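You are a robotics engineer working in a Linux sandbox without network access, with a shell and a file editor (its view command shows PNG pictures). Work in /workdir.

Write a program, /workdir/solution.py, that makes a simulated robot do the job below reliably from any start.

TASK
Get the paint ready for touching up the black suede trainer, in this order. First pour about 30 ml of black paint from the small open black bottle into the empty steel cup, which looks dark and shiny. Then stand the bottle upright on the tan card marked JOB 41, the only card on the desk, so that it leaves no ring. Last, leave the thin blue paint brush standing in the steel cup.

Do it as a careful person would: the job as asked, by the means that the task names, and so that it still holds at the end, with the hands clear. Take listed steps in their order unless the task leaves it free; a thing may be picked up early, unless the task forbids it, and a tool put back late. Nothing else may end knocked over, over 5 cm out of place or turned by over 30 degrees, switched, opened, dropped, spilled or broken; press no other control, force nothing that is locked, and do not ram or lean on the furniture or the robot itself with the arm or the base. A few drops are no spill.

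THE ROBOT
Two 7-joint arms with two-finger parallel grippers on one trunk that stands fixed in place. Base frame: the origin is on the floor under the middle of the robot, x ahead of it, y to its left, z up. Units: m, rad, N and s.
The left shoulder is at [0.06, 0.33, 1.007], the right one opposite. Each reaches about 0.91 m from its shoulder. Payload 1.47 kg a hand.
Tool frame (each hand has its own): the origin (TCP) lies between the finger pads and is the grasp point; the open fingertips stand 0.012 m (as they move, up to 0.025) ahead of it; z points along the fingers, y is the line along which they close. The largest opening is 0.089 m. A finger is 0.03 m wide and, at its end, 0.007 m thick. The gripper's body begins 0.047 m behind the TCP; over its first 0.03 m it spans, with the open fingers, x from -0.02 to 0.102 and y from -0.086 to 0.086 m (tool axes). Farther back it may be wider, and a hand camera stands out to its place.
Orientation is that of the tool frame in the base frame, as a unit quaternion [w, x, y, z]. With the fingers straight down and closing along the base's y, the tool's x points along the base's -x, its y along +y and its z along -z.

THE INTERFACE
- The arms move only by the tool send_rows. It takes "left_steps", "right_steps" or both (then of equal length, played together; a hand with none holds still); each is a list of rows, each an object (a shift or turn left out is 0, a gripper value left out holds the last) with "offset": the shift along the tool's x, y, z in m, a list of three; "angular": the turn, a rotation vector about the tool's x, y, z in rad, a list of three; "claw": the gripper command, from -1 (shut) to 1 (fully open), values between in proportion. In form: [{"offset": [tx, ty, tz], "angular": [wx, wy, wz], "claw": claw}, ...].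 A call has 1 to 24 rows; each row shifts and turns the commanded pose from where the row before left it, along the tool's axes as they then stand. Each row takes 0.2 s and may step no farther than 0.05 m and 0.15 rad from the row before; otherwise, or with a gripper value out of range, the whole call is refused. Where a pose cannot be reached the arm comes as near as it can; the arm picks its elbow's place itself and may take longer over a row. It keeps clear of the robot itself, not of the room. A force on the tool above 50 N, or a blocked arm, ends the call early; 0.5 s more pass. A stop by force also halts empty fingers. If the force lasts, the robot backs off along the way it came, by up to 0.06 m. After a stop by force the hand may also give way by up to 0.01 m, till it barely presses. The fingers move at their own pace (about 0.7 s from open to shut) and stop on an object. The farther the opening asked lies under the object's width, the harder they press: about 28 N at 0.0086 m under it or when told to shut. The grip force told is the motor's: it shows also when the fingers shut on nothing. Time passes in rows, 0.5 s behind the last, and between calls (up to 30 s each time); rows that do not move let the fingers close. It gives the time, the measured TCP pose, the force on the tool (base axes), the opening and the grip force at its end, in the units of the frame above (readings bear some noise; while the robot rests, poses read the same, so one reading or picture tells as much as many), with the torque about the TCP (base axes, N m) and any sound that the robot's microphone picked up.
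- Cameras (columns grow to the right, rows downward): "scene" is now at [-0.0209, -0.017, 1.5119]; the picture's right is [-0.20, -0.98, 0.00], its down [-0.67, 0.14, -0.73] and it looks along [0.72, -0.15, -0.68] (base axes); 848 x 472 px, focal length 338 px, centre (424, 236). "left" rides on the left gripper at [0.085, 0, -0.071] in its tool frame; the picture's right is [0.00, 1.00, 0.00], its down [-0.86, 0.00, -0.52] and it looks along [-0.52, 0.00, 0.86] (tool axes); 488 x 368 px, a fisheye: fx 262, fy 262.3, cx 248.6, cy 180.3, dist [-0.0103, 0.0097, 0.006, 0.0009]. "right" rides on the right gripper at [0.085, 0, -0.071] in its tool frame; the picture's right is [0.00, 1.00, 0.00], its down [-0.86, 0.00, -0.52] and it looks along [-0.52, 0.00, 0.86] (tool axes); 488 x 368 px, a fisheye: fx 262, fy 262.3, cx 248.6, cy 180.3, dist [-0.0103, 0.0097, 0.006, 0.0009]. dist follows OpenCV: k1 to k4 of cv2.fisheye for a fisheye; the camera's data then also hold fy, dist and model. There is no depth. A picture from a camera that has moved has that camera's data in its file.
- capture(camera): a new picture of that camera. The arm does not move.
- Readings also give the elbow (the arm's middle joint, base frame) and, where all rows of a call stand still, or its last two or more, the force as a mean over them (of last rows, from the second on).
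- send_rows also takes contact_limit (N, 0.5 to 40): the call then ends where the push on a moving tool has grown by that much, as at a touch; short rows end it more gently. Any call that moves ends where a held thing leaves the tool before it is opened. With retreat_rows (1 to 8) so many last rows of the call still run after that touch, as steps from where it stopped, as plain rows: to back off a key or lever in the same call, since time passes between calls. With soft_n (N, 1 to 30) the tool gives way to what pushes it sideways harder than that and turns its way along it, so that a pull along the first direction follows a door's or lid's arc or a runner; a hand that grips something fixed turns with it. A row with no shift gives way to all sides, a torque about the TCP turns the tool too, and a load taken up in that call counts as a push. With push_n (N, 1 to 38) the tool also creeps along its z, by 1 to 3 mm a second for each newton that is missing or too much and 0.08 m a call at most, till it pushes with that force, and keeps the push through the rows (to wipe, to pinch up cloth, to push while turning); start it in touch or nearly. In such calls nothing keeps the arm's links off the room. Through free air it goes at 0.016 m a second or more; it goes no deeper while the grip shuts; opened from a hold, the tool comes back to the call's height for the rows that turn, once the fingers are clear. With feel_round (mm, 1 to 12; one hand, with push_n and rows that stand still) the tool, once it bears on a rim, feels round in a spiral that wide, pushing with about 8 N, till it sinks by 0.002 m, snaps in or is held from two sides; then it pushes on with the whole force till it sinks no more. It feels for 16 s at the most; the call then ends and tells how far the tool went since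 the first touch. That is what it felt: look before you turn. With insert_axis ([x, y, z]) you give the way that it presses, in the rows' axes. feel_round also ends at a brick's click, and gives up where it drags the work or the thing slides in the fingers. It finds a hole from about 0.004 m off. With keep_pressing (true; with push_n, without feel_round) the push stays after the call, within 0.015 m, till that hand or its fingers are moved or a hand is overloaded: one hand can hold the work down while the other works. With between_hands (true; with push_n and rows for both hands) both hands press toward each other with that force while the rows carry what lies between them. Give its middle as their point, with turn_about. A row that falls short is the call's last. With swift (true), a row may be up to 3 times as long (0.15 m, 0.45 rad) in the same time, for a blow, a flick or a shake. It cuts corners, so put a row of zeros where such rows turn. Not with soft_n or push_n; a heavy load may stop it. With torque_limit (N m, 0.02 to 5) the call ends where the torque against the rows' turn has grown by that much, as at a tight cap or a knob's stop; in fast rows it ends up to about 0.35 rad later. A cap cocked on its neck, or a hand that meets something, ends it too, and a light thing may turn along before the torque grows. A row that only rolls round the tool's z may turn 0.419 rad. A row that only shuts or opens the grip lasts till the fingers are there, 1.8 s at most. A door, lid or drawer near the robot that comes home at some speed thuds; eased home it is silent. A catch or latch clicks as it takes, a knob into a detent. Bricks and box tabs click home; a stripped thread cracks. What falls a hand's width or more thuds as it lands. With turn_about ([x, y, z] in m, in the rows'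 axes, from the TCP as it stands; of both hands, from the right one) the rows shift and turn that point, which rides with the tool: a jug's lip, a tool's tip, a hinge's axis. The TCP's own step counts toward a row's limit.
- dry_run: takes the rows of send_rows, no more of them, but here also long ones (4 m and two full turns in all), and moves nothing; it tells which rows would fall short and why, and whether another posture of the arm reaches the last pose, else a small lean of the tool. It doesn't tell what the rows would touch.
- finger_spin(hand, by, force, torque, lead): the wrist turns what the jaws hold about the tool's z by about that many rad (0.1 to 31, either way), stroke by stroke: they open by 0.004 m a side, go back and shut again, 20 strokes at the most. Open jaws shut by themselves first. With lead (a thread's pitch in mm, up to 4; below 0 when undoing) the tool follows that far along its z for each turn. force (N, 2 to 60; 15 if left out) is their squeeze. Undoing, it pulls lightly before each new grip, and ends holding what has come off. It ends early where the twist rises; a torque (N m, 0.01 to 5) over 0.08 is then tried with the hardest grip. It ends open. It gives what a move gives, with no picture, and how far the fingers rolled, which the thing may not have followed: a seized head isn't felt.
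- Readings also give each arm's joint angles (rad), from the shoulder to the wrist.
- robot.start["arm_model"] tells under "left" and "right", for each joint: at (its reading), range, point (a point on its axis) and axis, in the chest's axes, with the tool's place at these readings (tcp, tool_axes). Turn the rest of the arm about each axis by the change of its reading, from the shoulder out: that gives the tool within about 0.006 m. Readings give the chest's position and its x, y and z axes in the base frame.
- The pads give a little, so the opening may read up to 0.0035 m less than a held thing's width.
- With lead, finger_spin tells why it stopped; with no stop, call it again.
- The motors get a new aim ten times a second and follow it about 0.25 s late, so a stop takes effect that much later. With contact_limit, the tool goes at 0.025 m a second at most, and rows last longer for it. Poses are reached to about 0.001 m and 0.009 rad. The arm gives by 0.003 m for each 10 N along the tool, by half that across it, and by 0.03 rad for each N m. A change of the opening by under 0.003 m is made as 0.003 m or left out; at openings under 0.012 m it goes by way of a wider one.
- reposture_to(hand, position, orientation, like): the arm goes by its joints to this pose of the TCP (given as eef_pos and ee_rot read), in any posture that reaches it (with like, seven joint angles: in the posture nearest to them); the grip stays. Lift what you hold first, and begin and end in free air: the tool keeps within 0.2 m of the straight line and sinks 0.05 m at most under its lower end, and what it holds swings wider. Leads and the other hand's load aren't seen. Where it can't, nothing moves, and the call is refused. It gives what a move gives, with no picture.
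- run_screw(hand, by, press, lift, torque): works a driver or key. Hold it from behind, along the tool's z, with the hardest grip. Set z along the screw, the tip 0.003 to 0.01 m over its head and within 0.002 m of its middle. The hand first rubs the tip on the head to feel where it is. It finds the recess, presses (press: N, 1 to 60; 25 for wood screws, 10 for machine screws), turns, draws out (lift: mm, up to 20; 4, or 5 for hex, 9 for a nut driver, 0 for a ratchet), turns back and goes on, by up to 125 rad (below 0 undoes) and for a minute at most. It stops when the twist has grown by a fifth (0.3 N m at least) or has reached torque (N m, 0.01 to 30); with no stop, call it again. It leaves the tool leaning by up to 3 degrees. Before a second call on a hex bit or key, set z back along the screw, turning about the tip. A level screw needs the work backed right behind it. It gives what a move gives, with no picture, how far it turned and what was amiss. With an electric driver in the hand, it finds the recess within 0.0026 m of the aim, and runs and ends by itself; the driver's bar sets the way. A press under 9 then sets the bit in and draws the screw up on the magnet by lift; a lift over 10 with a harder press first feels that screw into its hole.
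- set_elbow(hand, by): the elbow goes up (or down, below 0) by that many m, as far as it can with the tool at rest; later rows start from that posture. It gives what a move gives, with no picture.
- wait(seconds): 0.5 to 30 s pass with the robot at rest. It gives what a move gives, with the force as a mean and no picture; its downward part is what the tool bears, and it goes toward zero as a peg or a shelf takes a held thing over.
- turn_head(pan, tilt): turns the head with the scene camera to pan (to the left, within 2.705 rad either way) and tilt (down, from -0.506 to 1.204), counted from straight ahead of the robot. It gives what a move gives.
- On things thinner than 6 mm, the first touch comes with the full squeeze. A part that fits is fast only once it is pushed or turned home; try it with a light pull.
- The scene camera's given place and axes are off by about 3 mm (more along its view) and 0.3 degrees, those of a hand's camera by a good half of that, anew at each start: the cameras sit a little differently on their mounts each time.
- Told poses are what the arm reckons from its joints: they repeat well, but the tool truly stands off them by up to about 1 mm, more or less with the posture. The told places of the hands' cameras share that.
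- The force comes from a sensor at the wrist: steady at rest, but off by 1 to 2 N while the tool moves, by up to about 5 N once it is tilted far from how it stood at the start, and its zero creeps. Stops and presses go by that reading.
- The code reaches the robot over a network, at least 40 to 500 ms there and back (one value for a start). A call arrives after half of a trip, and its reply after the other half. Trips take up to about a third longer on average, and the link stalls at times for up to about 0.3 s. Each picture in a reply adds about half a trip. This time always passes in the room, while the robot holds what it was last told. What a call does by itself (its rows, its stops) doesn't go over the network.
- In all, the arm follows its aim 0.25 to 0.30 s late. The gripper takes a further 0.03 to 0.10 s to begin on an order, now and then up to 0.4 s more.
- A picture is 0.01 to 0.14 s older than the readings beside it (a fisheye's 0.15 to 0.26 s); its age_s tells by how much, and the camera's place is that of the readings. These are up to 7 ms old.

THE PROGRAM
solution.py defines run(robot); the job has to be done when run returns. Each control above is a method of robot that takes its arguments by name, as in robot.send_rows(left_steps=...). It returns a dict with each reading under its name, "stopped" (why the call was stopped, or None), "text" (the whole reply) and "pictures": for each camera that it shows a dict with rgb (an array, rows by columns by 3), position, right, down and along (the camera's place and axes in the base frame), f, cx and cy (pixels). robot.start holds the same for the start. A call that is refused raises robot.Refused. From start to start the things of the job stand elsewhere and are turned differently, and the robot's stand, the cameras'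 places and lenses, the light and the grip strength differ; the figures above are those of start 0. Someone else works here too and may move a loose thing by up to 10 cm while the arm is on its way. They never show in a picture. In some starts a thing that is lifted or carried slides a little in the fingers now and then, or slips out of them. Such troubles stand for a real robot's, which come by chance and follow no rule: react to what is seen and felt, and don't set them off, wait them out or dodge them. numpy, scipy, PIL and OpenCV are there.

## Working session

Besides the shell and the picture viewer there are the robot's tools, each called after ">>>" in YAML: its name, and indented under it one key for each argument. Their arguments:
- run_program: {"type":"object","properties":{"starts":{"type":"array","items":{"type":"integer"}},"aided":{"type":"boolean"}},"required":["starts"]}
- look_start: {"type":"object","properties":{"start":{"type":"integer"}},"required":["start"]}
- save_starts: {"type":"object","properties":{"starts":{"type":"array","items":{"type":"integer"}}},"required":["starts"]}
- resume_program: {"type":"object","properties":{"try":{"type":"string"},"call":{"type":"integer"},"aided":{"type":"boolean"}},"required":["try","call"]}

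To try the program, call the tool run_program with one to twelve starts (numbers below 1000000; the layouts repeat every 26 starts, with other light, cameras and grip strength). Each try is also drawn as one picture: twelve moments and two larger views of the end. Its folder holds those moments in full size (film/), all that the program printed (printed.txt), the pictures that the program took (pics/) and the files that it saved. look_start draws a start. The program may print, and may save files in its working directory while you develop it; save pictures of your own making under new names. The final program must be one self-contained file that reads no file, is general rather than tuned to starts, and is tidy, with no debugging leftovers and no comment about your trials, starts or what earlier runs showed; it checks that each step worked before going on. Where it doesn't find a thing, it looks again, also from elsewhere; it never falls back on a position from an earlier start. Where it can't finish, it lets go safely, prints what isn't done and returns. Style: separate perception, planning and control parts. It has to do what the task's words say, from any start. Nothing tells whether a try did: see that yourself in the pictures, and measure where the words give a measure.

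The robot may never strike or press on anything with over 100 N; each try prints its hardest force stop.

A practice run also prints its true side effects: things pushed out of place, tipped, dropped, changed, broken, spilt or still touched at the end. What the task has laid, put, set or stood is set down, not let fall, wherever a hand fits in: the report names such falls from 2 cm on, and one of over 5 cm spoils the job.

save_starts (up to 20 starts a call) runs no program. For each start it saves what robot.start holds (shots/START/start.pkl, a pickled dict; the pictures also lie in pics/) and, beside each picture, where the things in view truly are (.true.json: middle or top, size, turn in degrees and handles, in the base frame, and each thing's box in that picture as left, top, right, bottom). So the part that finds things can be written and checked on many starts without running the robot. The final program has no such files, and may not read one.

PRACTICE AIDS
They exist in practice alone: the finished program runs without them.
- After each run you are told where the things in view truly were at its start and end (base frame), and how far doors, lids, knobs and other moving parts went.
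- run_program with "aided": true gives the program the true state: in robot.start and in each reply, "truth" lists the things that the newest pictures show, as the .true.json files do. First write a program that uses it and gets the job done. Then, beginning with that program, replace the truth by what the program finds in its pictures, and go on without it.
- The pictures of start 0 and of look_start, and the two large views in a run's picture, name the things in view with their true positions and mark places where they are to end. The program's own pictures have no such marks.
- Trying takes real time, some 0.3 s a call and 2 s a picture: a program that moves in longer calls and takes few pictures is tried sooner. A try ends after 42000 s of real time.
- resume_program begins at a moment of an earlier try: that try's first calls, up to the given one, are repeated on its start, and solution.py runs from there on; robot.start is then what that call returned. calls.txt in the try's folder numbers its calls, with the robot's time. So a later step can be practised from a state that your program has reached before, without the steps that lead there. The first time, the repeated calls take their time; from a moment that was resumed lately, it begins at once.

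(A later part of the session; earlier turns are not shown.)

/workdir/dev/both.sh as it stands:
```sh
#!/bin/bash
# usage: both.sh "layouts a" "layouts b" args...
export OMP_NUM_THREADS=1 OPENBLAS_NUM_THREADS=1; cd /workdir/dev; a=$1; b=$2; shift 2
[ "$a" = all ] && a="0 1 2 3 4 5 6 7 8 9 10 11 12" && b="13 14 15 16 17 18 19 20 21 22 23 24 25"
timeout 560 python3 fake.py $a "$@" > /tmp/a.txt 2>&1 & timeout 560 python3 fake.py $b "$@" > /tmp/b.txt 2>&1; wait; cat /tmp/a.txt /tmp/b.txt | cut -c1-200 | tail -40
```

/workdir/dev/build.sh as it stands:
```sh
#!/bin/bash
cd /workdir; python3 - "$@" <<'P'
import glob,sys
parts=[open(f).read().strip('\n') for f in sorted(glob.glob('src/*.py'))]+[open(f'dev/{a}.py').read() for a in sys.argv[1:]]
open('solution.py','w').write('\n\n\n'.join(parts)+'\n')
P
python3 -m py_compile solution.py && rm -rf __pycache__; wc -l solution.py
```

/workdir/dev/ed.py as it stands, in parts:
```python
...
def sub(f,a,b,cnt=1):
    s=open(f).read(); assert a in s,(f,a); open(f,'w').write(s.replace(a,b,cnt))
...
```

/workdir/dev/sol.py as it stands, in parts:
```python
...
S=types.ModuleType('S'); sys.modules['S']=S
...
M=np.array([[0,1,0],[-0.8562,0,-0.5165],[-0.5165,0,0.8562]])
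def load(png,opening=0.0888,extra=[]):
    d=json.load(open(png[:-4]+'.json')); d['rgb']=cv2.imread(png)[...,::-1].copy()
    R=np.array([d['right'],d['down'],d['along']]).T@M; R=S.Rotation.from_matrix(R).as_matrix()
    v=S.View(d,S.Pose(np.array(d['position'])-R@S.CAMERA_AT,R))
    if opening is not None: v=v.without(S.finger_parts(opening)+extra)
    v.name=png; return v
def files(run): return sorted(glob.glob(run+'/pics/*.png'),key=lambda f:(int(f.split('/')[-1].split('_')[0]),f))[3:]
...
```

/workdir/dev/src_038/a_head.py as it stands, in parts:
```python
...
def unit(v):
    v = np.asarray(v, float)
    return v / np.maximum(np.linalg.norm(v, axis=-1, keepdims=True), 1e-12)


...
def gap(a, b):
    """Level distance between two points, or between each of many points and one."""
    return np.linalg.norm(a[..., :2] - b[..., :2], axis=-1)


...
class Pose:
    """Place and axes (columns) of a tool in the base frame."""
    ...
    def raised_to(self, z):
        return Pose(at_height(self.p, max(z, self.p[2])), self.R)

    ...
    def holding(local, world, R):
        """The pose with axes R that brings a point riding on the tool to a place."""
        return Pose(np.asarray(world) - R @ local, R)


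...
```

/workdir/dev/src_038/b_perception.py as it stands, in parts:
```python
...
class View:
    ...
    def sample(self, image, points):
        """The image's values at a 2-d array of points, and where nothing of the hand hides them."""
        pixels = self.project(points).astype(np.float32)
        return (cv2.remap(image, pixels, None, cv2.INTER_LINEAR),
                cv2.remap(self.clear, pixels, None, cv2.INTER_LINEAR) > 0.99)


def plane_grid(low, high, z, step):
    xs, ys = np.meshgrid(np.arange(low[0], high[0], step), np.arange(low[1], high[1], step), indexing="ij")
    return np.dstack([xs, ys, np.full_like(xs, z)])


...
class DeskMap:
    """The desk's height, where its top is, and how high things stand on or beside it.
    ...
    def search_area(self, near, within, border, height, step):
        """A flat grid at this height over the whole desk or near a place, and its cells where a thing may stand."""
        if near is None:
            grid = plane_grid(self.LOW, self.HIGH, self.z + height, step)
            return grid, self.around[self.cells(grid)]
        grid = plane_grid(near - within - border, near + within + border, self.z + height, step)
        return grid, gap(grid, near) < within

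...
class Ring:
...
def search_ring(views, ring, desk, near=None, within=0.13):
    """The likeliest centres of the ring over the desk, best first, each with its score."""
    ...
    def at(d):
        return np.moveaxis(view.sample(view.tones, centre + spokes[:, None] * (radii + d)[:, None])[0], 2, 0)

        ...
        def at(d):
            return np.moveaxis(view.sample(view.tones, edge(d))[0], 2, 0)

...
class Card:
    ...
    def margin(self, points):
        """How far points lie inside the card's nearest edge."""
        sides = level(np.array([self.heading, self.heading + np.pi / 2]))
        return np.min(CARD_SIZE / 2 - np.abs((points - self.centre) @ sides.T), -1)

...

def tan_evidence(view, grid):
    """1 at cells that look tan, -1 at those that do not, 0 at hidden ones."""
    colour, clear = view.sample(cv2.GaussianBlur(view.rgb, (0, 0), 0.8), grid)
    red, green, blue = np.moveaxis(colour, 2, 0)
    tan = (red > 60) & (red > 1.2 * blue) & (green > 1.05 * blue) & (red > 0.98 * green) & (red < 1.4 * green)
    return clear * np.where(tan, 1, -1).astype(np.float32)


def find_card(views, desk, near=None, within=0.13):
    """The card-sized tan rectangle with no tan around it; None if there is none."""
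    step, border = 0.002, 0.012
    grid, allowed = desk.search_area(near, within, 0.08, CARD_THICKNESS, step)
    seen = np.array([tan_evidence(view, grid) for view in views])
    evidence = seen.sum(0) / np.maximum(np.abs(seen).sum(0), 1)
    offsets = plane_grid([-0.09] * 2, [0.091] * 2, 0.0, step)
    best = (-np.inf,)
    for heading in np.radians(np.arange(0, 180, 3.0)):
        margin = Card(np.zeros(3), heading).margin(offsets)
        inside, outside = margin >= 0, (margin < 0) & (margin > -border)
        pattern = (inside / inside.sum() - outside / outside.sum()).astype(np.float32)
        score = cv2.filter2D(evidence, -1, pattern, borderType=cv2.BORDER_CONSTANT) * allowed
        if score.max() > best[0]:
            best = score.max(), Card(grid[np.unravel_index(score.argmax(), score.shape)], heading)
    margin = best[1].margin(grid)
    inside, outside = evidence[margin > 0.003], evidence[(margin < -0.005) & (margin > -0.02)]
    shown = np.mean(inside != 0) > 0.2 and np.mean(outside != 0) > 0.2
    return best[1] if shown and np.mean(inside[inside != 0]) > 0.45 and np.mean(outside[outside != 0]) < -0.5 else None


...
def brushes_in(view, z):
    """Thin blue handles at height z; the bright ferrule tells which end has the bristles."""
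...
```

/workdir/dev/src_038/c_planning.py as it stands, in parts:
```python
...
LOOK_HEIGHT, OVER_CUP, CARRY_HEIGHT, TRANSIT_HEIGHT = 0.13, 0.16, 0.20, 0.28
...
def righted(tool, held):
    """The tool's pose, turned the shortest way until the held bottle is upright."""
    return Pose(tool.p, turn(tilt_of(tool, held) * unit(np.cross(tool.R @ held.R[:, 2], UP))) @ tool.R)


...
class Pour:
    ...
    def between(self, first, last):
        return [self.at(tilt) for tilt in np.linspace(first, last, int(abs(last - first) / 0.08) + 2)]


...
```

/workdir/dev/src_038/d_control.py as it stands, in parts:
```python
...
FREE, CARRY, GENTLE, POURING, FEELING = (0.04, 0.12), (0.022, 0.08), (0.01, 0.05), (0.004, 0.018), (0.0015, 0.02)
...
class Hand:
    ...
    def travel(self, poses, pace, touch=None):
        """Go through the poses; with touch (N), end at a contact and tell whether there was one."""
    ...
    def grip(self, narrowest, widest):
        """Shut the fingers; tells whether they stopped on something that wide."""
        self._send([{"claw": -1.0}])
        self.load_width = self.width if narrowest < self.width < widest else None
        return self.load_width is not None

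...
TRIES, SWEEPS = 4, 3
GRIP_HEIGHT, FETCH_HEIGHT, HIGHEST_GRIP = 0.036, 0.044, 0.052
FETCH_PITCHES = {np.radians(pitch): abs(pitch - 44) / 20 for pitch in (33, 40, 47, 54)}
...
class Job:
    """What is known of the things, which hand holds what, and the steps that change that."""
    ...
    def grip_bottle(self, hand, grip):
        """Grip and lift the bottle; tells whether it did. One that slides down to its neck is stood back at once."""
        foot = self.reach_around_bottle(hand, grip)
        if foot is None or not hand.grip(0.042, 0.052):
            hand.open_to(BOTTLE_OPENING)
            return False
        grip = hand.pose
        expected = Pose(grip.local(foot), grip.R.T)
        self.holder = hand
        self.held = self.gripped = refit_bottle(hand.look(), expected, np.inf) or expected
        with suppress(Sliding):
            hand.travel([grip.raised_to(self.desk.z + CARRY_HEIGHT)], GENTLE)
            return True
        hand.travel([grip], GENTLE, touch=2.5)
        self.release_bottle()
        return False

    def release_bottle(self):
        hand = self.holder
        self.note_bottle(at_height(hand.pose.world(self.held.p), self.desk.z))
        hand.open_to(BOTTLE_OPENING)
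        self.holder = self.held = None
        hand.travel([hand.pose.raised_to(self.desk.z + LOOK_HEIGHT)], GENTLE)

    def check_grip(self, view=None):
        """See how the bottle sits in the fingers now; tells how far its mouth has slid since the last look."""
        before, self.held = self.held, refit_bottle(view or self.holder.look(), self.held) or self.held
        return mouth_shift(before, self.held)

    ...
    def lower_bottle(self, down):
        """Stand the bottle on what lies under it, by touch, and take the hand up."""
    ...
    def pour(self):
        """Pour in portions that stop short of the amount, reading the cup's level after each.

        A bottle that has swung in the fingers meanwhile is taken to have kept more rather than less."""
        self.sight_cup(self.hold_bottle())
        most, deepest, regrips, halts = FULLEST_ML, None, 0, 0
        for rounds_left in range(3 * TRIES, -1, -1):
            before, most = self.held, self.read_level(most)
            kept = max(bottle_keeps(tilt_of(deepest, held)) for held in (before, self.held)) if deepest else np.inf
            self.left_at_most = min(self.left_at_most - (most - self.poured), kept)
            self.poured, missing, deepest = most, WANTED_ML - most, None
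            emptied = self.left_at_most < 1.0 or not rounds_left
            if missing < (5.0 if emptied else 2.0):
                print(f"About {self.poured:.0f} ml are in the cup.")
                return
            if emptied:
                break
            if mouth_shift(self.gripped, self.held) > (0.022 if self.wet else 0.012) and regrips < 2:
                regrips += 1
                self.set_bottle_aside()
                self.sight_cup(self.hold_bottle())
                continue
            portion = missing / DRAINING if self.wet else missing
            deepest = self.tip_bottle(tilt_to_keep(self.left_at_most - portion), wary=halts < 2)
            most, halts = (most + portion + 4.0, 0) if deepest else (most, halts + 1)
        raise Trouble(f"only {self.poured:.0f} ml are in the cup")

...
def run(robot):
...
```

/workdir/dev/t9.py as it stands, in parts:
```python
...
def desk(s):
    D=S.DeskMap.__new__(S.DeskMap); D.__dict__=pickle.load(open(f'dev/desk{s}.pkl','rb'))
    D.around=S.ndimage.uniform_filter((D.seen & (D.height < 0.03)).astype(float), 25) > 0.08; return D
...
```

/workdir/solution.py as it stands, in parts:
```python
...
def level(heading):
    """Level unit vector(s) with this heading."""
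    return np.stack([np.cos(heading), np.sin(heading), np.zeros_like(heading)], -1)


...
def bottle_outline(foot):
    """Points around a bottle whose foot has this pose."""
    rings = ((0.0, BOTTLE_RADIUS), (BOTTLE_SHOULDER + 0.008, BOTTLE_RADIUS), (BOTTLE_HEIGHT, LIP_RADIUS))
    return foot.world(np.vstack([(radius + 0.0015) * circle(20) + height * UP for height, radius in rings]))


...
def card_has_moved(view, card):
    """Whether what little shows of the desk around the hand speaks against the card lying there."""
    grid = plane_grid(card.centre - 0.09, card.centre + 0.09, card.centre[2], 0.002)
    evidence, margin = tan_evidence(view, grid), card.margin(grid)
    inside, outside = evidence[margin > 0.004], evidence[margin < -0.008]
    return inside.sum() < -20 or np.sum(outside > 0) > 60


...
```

View /workdir/dev/o2.png

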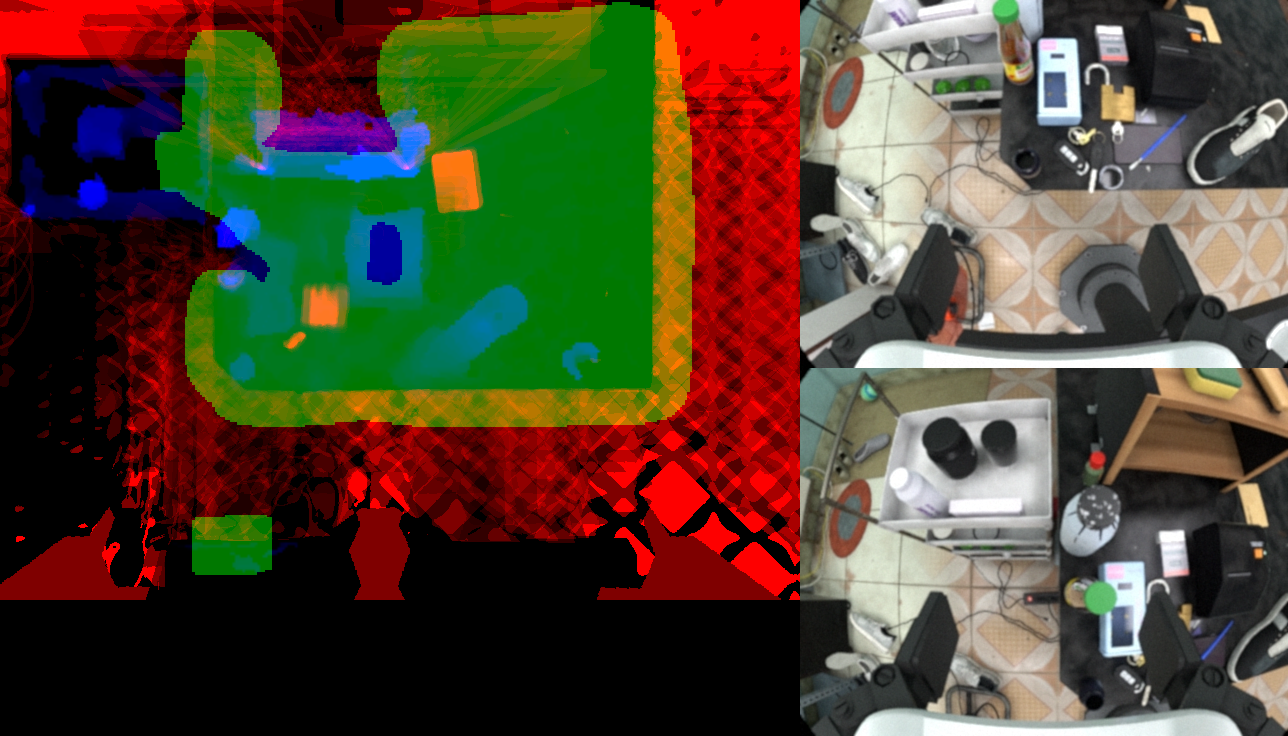

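```bash
cd /workdir/dev; cat > /tmp/c332b.py <<'P'
import sys; sys.path.insert(0,'/workdir/dev')
from sol import *
import pickle
from scipy import ndimage
V=[load(f) for f in files('/workdir/runs/038_start332')[:18]]
D=S.DeskMap.__new__(S.DeskMap); D.__dict__=pickle.load(open('/tmp/d332.pkl','rb'))
grid,allowed=D.search_area(None,0.13,0.08,0.002,0.002)
seen=np.array([S.tan_evidence(v,grid) for v in V]); ev=seen.sum(0)/np.maximum(np.abs(seen).sum(0),1)
off=S.plane_grid([-0.09]*2,[0.091]*2,0.,0.002); sc=[]
H=np.radians(np.arange(0,180,3.))
for h in H:
    m=S.Card(np.zeros(3),h).margin(off); i,o=m>=0,(m<0)&(m>-0.012)
    sc.append(cv2.filter2D(ev,-1,(i/i.sum()-o/o.sum()).astype(np.float32),borderType=cv2.BORDER_CONSTANT)*allowed)
sc=np.array(sc); b=sc.max(0); pk=np.argwhere((b==ndimage.maximum_filter(b,31))&(b>0.5))
for p in sorted(map(tuple,pk),key=lambda p:-b[p])[:5]:
    c=S.Card(grid[p],H[sc[:,p[0],p[1]].argmax()]); m=c.margin(grid); i,o=ev[m>0.003],ev[(m<-0.005)&(m>-0.02)]
    print(c,round(b[p],3),np.mean(i!=0),np.mean(o!=0),i[i!=0].mean(),o[o!=0].mean())
P
timeout 300 python3 /tmp/c332b.py
```

```text
Card(centre=array([0.634 , 0.152 , 0.6977]), heading=np.float64(1.5184364492350666)) 1.071 0.8827126181211784 1.0 0.38259423 -0.9344911
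Card(centre=array([ 0.91  , -0.118 ,  0.6977]), heading=np.float64(1.6755160819145565)) 1.035 0.9960959286112661 0.9943310657596371 0.6456259 -0.55065703
Card(centre=array([ 1.194 , -0.544 ,  0.6977]), heading=np.float64(0.0)) 0.699 0.996078431372549 1.0 0.8974504 0.17902711
Card(centre=array([ 1.154 , -0.548 ,  0.6977]), heading=np.float64(0.0)) 0.647 1.0 0.9683544303797469 0.9260691 0.2023569
Card(centre=array([ 0.552 , -0.542 ,  0.6977]), heading=np.float64(0.0)) 0.583 0.8565826330532212 0.9810126582278481 0.4802267 -0.22054182
```

```bash
cd /workdir/dev; cat >> /tmp/c332b.py <<'P'
t=S.Card(np.array([0.883,-0.113,0.6977]),0.105); m=t.margin(grid)
print('true', ev[m>0.003].mean(), ev[(m<0)&(m>-0.012)].mean())
p=np.unravel_index(S.gap(grid,t.centre).argmin(),ev.shape); print('score there',sc[:,p[0],p[1]].max(), allowed[p])
print(allowed[p[0]-12:p[0]+13:2,p[1]-12:p[1]+13:2].astype(int))
print([round(float(s[m>0.003].mean()),2) for s in seen])
rows=[np.clip((s[p[0]-50:p[0]+50,p[1]-50:p[1]+50]+1)*127,0,255) for s in list(seen)+[ev,allowed*2.-1]]
cv2.imwrite('/workdir/dev/o.png',np.vstack([np.hstack(rows[:10]),np.hstack(rows[10:])]).astype(np.uint8))
P
timeout 300 python3 /tmp/c332b.py | tail -18
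```

```text
Card(centre=array([ 1.154 , -0.548 ,  0.6977]), heading=np.float64(0.0)) 0.647 1.0 0.9683544303797469 0.9260691 0.2023569
Card(centre=array([ 0.552 , -0.542 ,  0.6977]), heading=np.float64(0.0)) 0.583 0.8565826330532212 0.9810126582278481 0.4802267 -0.22054182
true 0.8310604 -0.1121141
score there 0.94970864 True
[[1 1 1 1 1 1 1 1 1 1 1 1 1]
 [1 1 1 1 1 1 1 1 1 1 1 1 1]
 [1 1 1 1 1 1 1 1 1 1 1 1 1]
 [1 1 1 1 1 1 1 1 1 1 1 1 1]
 [1 1 1 1 1 1 1 1 1 1 1 1 1]
 [1 1 1 1 1 1 1 1 1 1 1 1 1]
 [1 1 1 1 1 1 1 1 1 1 1 1 1]
 [1 1 1 1 1 1 1 1 1 1 1 1 1]
 [1 1 1 1 1 1 1 1 1 1 1 1 1]
 [1 1 1 1 1 1 1 1 1 1 1 1 1]
 [1 1 1 1 1 1 1 1 1 1 1 1 1]
 [1 1 1 1 1 1 1 1 1 1 1 1 1]
 [1 1 1 1 1 1 1 1 1 1 1 1 1]]
[0.04, 0.05, 0.64, 0.38, 0.73, 0.64, 0.91, 0.97, 1.0, 0.0, 0.1, 0.65, 1.0, 1.0, 1.0, 1.0, 1.0, 1.0]
```

```bash
cd /workdir/dev; python3 -c "
import cv2; im=cv2.imread('o.png'); cv2.imwrite('o.png',cv2.resize(im,None,fx=1.4,fy=1.4,interpolation=cv2.INTER_NEAREST))"; grep -h -A14 '"job board"' ../shots/*/pics/000_scene.true.json 2>/dev/null | tr -d ' \n' | grep -o '"size":\[[^]]*\]' | sort | uniq -c; python3 - <<'P'
import json,glob,collections
c=collections.Counter()
for f in glob.glob('/workdir/shots/*/pics/*.true.json'):
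    d=json.load(open(f)); d=d if isinstance(d,list) else d.get('things',d.get('truth'))
    for t in d:
        if t['name']=='job board': c[tuple(t['size'])]+=1
print(c)
P
```

```text
     14 "size":[0.033,0.032,0.003]
     17 "size":[0.034,0.034,0.018]
     32 "size":[0.043,0.043,0.018]
     40 "size":[0.048,0.048,0.074]
      1 "size":[0.052,0.051,0.208]
     40 "size":[0.054,0.052,0.092]
     12 "size":[0.057,0.075,0.011]
     21 "size":[0.07,0.064,0.023]
     40 "size":[0.075,0.11,0.002]
     22 "size":[0.078,0.038,0.014]
     27 "size":[0.078,0.148,0.008]
     25 "size":[0.098,0.028,0.01]
     40 "size":[0.185,0.008,0.007]
     27 "size":[0.282,0.096,0.113]
Counter({(0.075, 0.11, 0.002): 120})
```

View /workdir/dev/o.png

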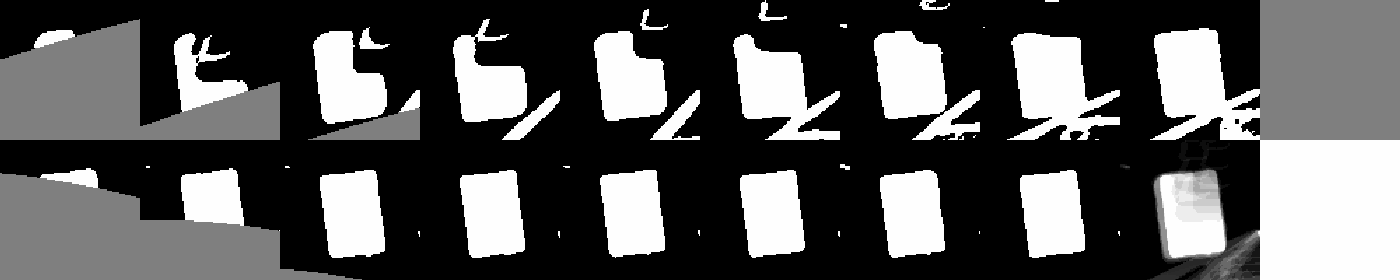

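```bash
cd /workdir/dev; ls clouds | head -70 | tr '\n' ' '; nproc; cat ed.py; python3 - <<'P'
import numpy as np,glob
f=sorted(glob.glob('/workdir/dev/clouds/*'))[0]; print(f, np.load(f).shape, np.load(f).dtype)
P
```

```text
027_start104.npy 027_start105.npy 027_start106.npy 027_start108.npy 027_start109.npy 027_start115.npy 027_start117.npy 027_start119.npy 027_start121.npy 027_start124.npy 027_start126.npy 027_start127.npy 029_start209.npy 029_start210.npy 029_start212.npy 029_start217.npy 029_start220.npy 029_start221.npy 029_start222.npy 029_start225.npy 029_start228.npy 029_start231.npy 029_start232.npy 029_start233.npy 031_start222.npy 031_start225.npy 031_start240.npy 031_start241.npy 031_start61.npy 031_start66.npy 035_start209.npy 035_start210.npy 035_start212.npy 035_start217.npy 035_start220.npy 035_start221.npy 035_start228.npy 035_start232.npy 035_start233.npy 035_start241.npy 036_start300.npy 036_start301.npy 036_start302.npy 036_start303.npy 036_start304.npy 036_start305.npy 036_start306.npy 036_start307.npy 036_start308.npy 036_start309.npy 036_start310.npy 036_start311.npy 037_start312.npy 037_start313.npy 037_start314.npy 037_start315.npy 037_start316.npy 037_start317.npy 037_start318.npy 037_start319.npy 037_start320.npy 037_start321.npy 037_start322.npy 037_start323.npy 2
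A,B,C,D=['/workdir/src/'+f for f in('a_head.py','b_perception.py','c_planning.py','d_control.py')]
def sub(f,a,b,cnt=1):
    s=open(f).read(); assert a in s,(f,a); open(f,'w').write(s.replace(a,b,cnt))
def between(f,a,b,new):
    s=open(f).read(); i=s.index(a); j=s.index(b,i) if b else len(s); open(f,'w').write(s[:i]+new+s[j:])
/workdir/dev/clouds/027_start104.npy (288639, 3) float32
```

```bash
cd /workdir/dev; cat > cardm.py <<'P'
"margin between the true card and the best false place, over stored surveys"
from sol import *
import os
from multiprocessing import Pool
pc=S.point_cloud
def old(view,grid):
    colour,clear=view.sample(cv2.GaussianBlur(view.rgb,(0,0),0.8),grid); r,g,b=np.moveaxis(colour,2,0)
    return clear*np.where((r>60)&(r>1.2*b)&(g>1.05*b)&(r>0.98*g)&(r<1.4*g),1,-1).astype(np.float32)
def new(view,grid):
    sm=cv2.GaussianBlur(view.rgb,(0,0),0.8)
    colour,clear=view.sample(np.dstack([sm,cv2.dilate(sm[...,0],np.ones((7,7)))]),grid); r,g,b,top=np.moveaxis(colour,2,0)
    return clear*np.where((r>np.maximum(60,0.55*top))&(r>1.2*b)&(g>1.05*b)&(r>0.98*g)&(r<1.4*g),1,-1).astype(np.float32)
def best(ev,allowed):
    off=S.plane_grid([-0.09]*2,[0.091]*2,0.,0.002); b=None
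    for h in np.radians(np.arange(0,180,6.)):
        m=S.Card(np.zeros(3),h).margin(off); i,o=m>=0,(m<0)&(m>-0.012)
        s=cv2.filter2D(ev,-1,(i/i.sum()-o/o.sum()).astype(np.float32),borderType=cv2.BORDER_CONSTANT)*allowed
        b=s if b is None else np.maximum(b,s)
    return b
def one(run):
    V=[load(f) for f in files('/workdir/runs/'+run)[:18]]
    cf=f'clouds/{run}.npy'
    if not os.path.exists(cf): np.save(cf,pc(V).astype(np.float32))
    S.point_cloud=lambda v:np.load(cf).astype(float)
    D=S.DeskMap(V); lay=int(run.split('start')[1])%26
    T=json.load(open(glob.glob(f'/workdir/shots/{lay}/pics/000_scene.true.json')[0])); T=T if isinstance(T,list) else T.get('things',T.get('truth'))
    c=np.array(next(t for t in T if t['name']=='job board')['centre'])
    grid,allowed=D.search_area(None,0.13,0.08,0.002,0.002); near=S.gap(grid,c)<0.012; far=S.gap(grid,c)>0.06; out=[]
    for f,wt in ((old,0),(new,0),(new,1)):
        seen=np.array([f(v,grid) for v in V])
        if wt: seen*=np.array([((v.eye[2]-D.z)/np.linalg.norm(v.eye-grid,axis=-1))**4 for v in V],np.float32)
        ev=(seen.sum(0)/np.maximum(np.abs(seen).sum(0),1e-6 if wt else 1)).astype(np.float32)
        b=best(ev,allowed); out+=[b[near].max(),b[far].max()]
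    return run,out
if __name__=='__main__':
    runs=sorted(os.path.basename(d) for p in sys.argv[1:] for d in glob.glob(f'/workdir/runs/{p}_start*'))
    R=Pool(2).map(one,runs,1); A=np.array([o for _,o in R])
    for k in range(3):
        m=A[:,2*k]-A[:,2*k+1]; i=np.argsort(m)[:4]
        print(k,'true min/med',A[:,2*k].min().round(2),np.median(A[:,2*k]).round(2),'false max',A[:,2*k+1].max().round(2),[(R[j][0][9:],round(float(m[j]),2)) for j in i])
P
OMP_NUM_THREADS=1 OPENBLAS_NUM_THREADS=1 timeout 570 python3 cardm.py 036 037 038
```

```text
0 true min/med 0.99 1.3 false max 1.09 [('332', -0.08), ('300', -0.01), ('327', 0.14), ('304', 0.14)]
1 true min/med 1.47 1.66 false max 0.99 [('332', 0.5), ('304', 0.56), ('301', 0.57), ('322', 0.58)]
2 true min/med 1.63 1.74 false max 1.0 [('311', 0.65), ('322', 0.69), ('304', 0.69), ('306', 0.7)]
```

```bash
cd /workdir/dev; python3 - <<'P'
from ed import *
between(B,'def tan_evidence','def find_card','''def tan_evidence(view, grid):
    """1 at cells that look tan, -1 at those that do not, 0 at hidden ones. A blurred edge ends at half brightness."""
    smooth = cv2.GaussianBlur(view.rgb, (0, 0), 0.8)
    colour, clear = view.sample(np.dstack([smooth, cv2.dilate(smooth[..., 0], np.ones((7, 7)))]), grid)
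    red, green, blue, brightest = np.moveaxis(colour, 2, 0)
    tan = (red > 1.2 * blue) & (green > 1.05 * blue) & (red > 0.98 * green) & (red < 1.4 * green)
    return clear * np.where(tan & (red > np.maximum(60, 0.55 * brightest)), 1, -1)


''')
sub(B,'''    """The card-sized tan rectangle with no tan around it; None if there is none."""''','''    """The card-sized tan rectangle with no tan around it, or None. Steep views count most, as they hide least."""''')
sub(B,'''    seen = np.array([tan_evidence(view, grid) for view in views])
    evidence = seen.sum(0) / np.maximum(np.abs(seen).sum(0), 1)
''','''    seen = np.array([tan_evidence(view, grid) * unit(view.eye - grid)[..., 2] ** 4 for view in views], np.float32)
    evidence = seen.sum(0) / np.maximum(np.abs(seen).sum(0), 1e-9)
''')
sub(D,'''        """Grip and lift the bottle; tells whether it did. One that slides down to its neck is stood back at once."""''','''        """Grip and lift the bottle; tells whether it did. One that slides far in the fingers is stood back at once."""''')
sub(D,'''        with suppress(Sliding):
            hand.travel([grip.raised_to(self.desk.z + CARRY_HEIGHT)], GENTLE)
            return True
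        hand.travel([grip], GENTLE, touch=2.5)
        self.release_bottle()
        return False
''','''        try:
            hand.travel([grip.raised_to(self.desk.z + CARRY_HEIGHT)], GENTLE)
        except Sliding:
            hand.travel([grip], GENTLE, touch=2.5)
            self.release_bottle()
            return False
        if self.check_grip() < LOOSE_SHIFT:
            return True
        self.lower_bottle(Pose.holding(self.held.p, foot, righted(grip, self.held).R))
        return False
''')
sub(D,'(0.022 if self.wet else 0.012)','(0.022 if self.wet else LOOSE_SHIFT)')
sub(D,'GRIP_HEIGHT, FETCH_HEIGHT, HIGHEST_GRIP = 0.036, 0.044, 0.052','GRIP_HEIGHT, FETCH_HEIGHT, HIGHEST_GRIP, LOOSE_SHIFT = 0.036, 0.044, 0.052, 0.012')
P
sed -n '/^def righted/,/^def /p;/^def bottle_stand_options/,/^def /p;/^def bottle_pick_options/,/^def /p' ../src/c_planning.py; sed -n '/^def search_ring/,/^def best_circle/p;/^def find_ring/,/^def refit/p;/^def blue_mask/,/^def refit_brush/p' ../src/b_perception.py
```

```text
def righted(tool, held):
    """The tool's pose, turned the shortest way until the held bottle is upright."""
    return Pose(tool.p, turn(tilt_of(tool, held) * unit(np.cross(tool.R @ held.R[:, 2], UP))) @ tool.R)


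def bottle_pick_options(chain, foot, pitch_costs, height, shunned=()):
def bottle_pick_options(chain, foot, pitch_costs, height, shunned=()):
    """Straight down on the bottle from above, rather not at the shunned headings; the last waypoint is the grip."""
    options = []
    for (heading, cost), (pitch, pitch_cost) in product(fan(chain, foot, 75), pitch_costs.items()):
        grip = Pose(foot + height * UP, aimed(heading, pitch))
        cost += 3.0 * sum(abs(heading - other) < 0.4 for other in shunned)
        options.append(Option([grip.raised_to(foot[2] + TRANSIT_HEIGHT), grip], cost + pitch_cost))
    return options


def bottle_stand_options(chain, held, spot, leeway=np.zeros(3)):
def bottle_stand_options(chain, held, spot, leeway=np.zeros(3)):
    """Straight down on the spot, or up to the leeway to either side; the detail gives that pose for any grip."""
    options = []
    shares = (0, -0.5, 0.5, -1, 1) if leeway.any() else [0]
    for (heading, cost), share, (steepest, slant_cost) in product(fan(chain, spot, 70, 7), shares, SLANT_COSTS.items()):
        standing = partial(standing_at, foot=spot + share * leeway, heading=heading, steepest=steepest)
        down = standing(held)
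        poses = [down.raised_to(spot[2] + CARRY_HEIGHT), down]
        options.append(Option(poses, cost + 0.8 * abs(share) + slant_cost, standing))
    return options


def free_spots(room, chains, avoiding):
def search_ring(views, ring, desk, near=None, within=0.13):
    """The likeliest centres of the ring over the desk, best first, each with its score."""
    step = 0.002 if near is None else 0.001
    grid, allowed = desk.search_area(near, within, 0.04, ring.height, step)
    total, count = 0, 0
    for view in views:
        score, shown = ring_scores(view, ring, grid, step)
        shown &= gap(grid, view.eye) < 1.2 * (view.eye[2] - grid[..., 2])
        total = total + shown * (ndimage.maximum_filter(score, 3) if len(views) > 1 else score)
        count = count + shown
    score = cv2.GaussianBlur(allowed * total / (count + (0.1 if len(views) == 1 else 1.0)), (0, 0), 0.5)
    peaks = np.argwhere((score == ndimage.maximum_filter(score, int(0.03 / step))) & (score > 0.2))
    return sorted(((grid[i, j], float(score[i, j])) for i, j in peaks), key=lambda peak: -peak[1])[:4]


def best_circle(votes, shifts, changes):
def find_ring(view, ring, desk, near, within=0.13):
    """The foot of the thing with this ring, from one near view; None where it does not show.

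    An error in the camera's height makes the ring look a little smaller or larger than it is."""
    for scale in (1.0, 0.96, 1.04):
        sightings = search_ring([view], replace(ring, radius=scale * ring.radius), desk, near, within)
        fits = [fit_ring(view, ring, centre) for centre, _ in sightings]
        centre, score = max(fits, key=lambda fit: fit[1], default=(None, 0.0))
        if score > ring.sure:
            return at_height(centre, desk.z)
    return None


def refit_bottle(view, held, lever=0.065, least=0.65):
def blue_mask(view):
    red, green, blue = np.moveaxis(cv2.GaussianBlur(view.rgb, (0, 0), 0.6), 2, 0)
    return (blue > 1.45 * red + 6) & (blue > 1.25 * green + 6) & (blue > 45) & (view.clear > 0)


def blue_strokes(view):
    """The pixels of each connected blue patch."""
    mask = blue_mask(view)
    count, labels = cv2.connectedComponents(cv2.dilate(mask.astype(np.uint8), np.ones((3, 3), np.uint8)))
    patches = (np.argwhere((labels == k) & mask)[:, ::-1].astype(float) for k in range(1, count))
    return [patch for patch in patches if len(patch) > 25]


def brushes_in(view, z):
    """Thin blue handles at height z; the bright ferrule tells which end has the bristles."""
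    found = []
    for pixels in blue_strokes(view):
        points = view.on_plane(pixels, z)
        middle = points.mean(0)
        _, spread, axes = np.linalg.svd(points - middle, full_matrices=False)
        way = unit(at_height(axes[0], 0.0))
        start, end = np.percentile((points - middle) @ way, [0.3, 99.7])
        if not 0.1 < end - start < HANDLE_LENGTH + 0.025 or spread[1] / np.sqrt(len(points)) > 0.004:
            continue
        beyond = np.arange(0.006, 0.03, 0.002)[None, :, None] * np.array([-1, 1])[:, None, None]
        shade, shown = view.sample(view.shade, middle + (np.array([start, end])[:, None, None] + beyond) * way)
        ends = np.ma.median(np.ma.array(shade, mask=~shown), 1)
        if shown[:, 0].all() and abs(ends[1] - ends[0]) > 0.2:
            way, end = (way, end) if ends[1] > ends[0] else (-way, -start)
            found.append(Brush(middle + (end - HANDLE_LENGTH) * way, way))
    return found


def find_brush(views, z):
    """The sighting in the middle of the largest group of near ones; None if there is none."""
    found = [brush for view in views for brush in brushes_in(view, z)]
    return max(found, key=lambda one: sum(max(0, 0.02 - gap(one.butt, other.butt)) for other in found), default=None)


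def refit_brush(view, brush):
```

```bash
cd /workdir/dev; cat > margins.py <<'P'
"margins of the survey's detectors over stored surveys (source as it stands)"
from sol import *
import os
from multiprocessing import Pool
pc=S.point_cloud
def one(run):
    V=[load(f) for f in files('/workdir/runs/'+run)[:18]]
    cf=f'clouds/{run}.npy'
    if not os.path.exists(cf): np.save(cf,pc(V).astype(np.float32))
    S.point_cloud=lambda v:np.load(cf).astype(float)
    D=S.DeskMap(V); lay=int(run.split('start')[1])%26
    T=json.load(open(f'/workdir/shots/{lay}/pics/000_scene.true.json')); T=T if isinstance(T,list) else T.get('things',T.get('truth'))
    T={t['name']:np.array(t['centre']) for t in T}; out=[]
    for ring,n in ((S.MOUTH_EDGE,'black paint bottle'),(S.CUP_RIM,'steel cup')):
        r=S.search_ring(V,ring,D)
        out+=[max([s for c,s in r if S.gap(c,T[n])<0.02],default=0),max([s for c,s in r if S.gap(c,T[n])>=0.02],default=0)]
    c=S.find_card(V,D); out.append(1000*S.gap(c.centre,T['job board']) if c else 999)
    f=[b for v in V for b in S.brushes_in(v,D.z+0.01)]; e=np.array([S.gap(b.at(0.0925),T['paint brush']) for b in f])
    out+=[(e<0.02).sum(),(e>=0.02).sum()]
    return run,out
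if __name__=='__main__':
    runs=sorted(os.path.basename(d) for p in sys.argv[1:] for d in glob.glob(f'/workdir/runs/{p}_start*'))
    R=Pool(2).map(one,runs,1); A=np.array([o for _,o in R],float); N=[r[9:] for r,_ in R]
    for k,n in ((0,'bottle'),(2,'cup'),(5,'brush')):
        m=A[:,k]-A[:,k+1]
        print(n,'true min/med',A[:,k].min().round(2),np.median(A[:,k]).round(2),'false max/med',A[:,k+1].max().round(2),np.median(A[:,k+1]).round(2),[(N[j],*A[j,k:k+2].round(2).tolist()) for j in np.argsort(m)[:5]])
    print('card mm',[(N[j],round(float(A[j,4]),1)) for j in np.argsort(-A[:,4])[:5]])
P
OMP_NUM_THREADS=1 OPENBLAS_NUM_THREADS=1 timeout 570 python3 margins.py 036 037 038
```

```text
bottle true min/med 0.49 0.74 false max/med 0.48 0.42 [('309', 0.49, 0.38), ('335', 0.55, 0.41), ('303', 0.62, 0.43), ('300', 0.67, 0.45), ('320', 0.71, 0.48)]
cup true min/med 0.5 0.66 false max/med 0.31 0.21 [('310', 0.52, 0.28), ('309', 0.5, 0.22), ('332', 0.59, 0.3), ('311', 0.65, 0.3), ('306', 0.64, 0.29)]
brush true min/med 8.0 11.0 false max/med 2.0 0.0 [('317', 9.0, 2.0), ('302', 8.0, 0.0), ('318', 8.0, 0.0), ('334', 8.0, 0.0), ('315', 9.0, 0.0)]
card mm [('301', 6.1), ('322', 6.1), ('306', 5.1), ('335', 5.0), ('311', 4.5)]
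```

```bash
cd /workdir/dev; cat > /tmp/cn.py <<'P'
import sys; sys.path.insert(0,'/workdir/dev')
from sol import *
import os
E=[];Mv=[];Sh=[]
for d in sorted(glob.glob('/workdir/runs/0[23][01579]_start*')):
    if not os.path.exists(d+'/meta.pkl') or not os.path.exists(d+'/desk.pkl') or d[14:17] in('020','021','025'): continue
    r=d[14:]; M=pickle.load(open(d+'/meta.pkl','rb')); fs=files(d)
    if len(fs)!=len(M): continue
    D=S.DeskMap.__new__(S.DeskMap); D.__dict__=pickle.load(open(d+'/desk.pkl','rb'))
    for i,m in enumerate(M):
        if m['who']=='stand_on_card' and m['held'] and M[i-1]['who']=='check_grip':
            a=M[i-2]; t={x['name']:x for x in a['truth']}.get('job board')
            if not t or not a['held']: continue
            v=load(fs[i-2],a['width'],[S.bottle_outline(S.Pose(*a['held']))]); c=S.find_card([v],D,np.array(t['centre'])+[0.02,0.01,0])
            E.append((1000*S.gap(c.centre,np.array(t['centre'])) if c else 999,r))
            if c:
                w=load(fs[i],m['width'],[S.bottle_outline(S.Pose(*m['held']))]); Mv.append((bool(S.card_has_moved(w,c)),r))
                Sh+=[S.card_has_moved(w,S.Card(c.centre+0.04*S.level(np.array(h)),c.heading)) for h in (0.,1.6,3.1,4.7)]
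print(len(E),np.median([e for e,_ in E]),sorted(E)[-4:]); print('moved alarms',[r for m,r in Mv if m],'caught 4 cm shifts',np.mean(Sh))
P
timeout 500 python3 /tmp/cn.py; cd ..; dev/build.sh; awk 'length>120' solution.py; dev/both.sh "0 5 11" "17 23 25"
```

```text
38 2.828427124746467 [(np.float64(5.6568542494926595), '027_start106'), (np.float64(6.000000000000172), '029_start220'), (np.float64(6.000000000000172), '035_start220'), (np.float64(6.000000000000227), '027_start109')]
moved alarms [] caught 4 cm shifts 0.9342105263157895
1774 solution.py
 0 Done.     ml 31 t 350 cpu 12 el14 l: q2  0.60 q6  0.42 lim 0.23 sw  0.69..1.78 r: q2  0.49 q6  0.29 lim 0.32 sw  0.25..1.75 worst pick_brush 2.0
 5 Done.     ml 31 t 337 cpu 11 el 9 l: q2  0.60 q6  0.40 lim 0.23 sw  0.59..1.77 r: q2  0.77 q6  0.32 lim 0.32 sw  0.82..1.75 worst pick_brush 2.6
11 Done.     ml 33 t 332 cpu 11 el 7 l: q2  0.60 q6  0.41 lim 0.23 sw  0.62..1.71 r: q2  0.50 q6  0.30 lim 0.32 sw  0.50..1.75 worst pick_brush 2.6
17 Done.     ml 31 t 348 cpu 12 el14 l: q2  0.60 q6  0.38 lim 0.23 sw  0.62..1.99 r: q2  0.44 q6  0.43 lim 0.31 sw  0.38..1.75 worst pick_brush 2.2
23 Done.     ml 31 t 354 cpu 12 el16 l: q2  0.54 q6  0.35 lim 0.23 sw  0.44..1.89 r: q2  0.43 q6  0.49 lim 0.22 sw  0.41..1.75 worst pick_bottl 1.5
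25 Done.     ml 33 t 354 cpu 11 el13 l: q2  0.60 q6  0.39 lim 0.23 sw  0.69..1.77 r: q2  0.33 q6  0.33 lim 0.18 sw  0.27..1.75 worst pick_brush 2.0
```

```bash
cd /workdir; cat > dev/force.py <<'P'
_cg=Job.check_grip; FORCED=[]
def cg(self,view=None):
    r=_cg(self,view); import inspect
    who=inspect.stack()[1].function
    if who=='grip_bottle':
        print('after lift',self.holder.name,'shift mm',round(r*1000,1))
        if not FORCED: FORCED.append(1); return 1.0
    return r
Job.check_grip=cg
P
dev/build.sh trace force
```

```text
1852 solution.py
```

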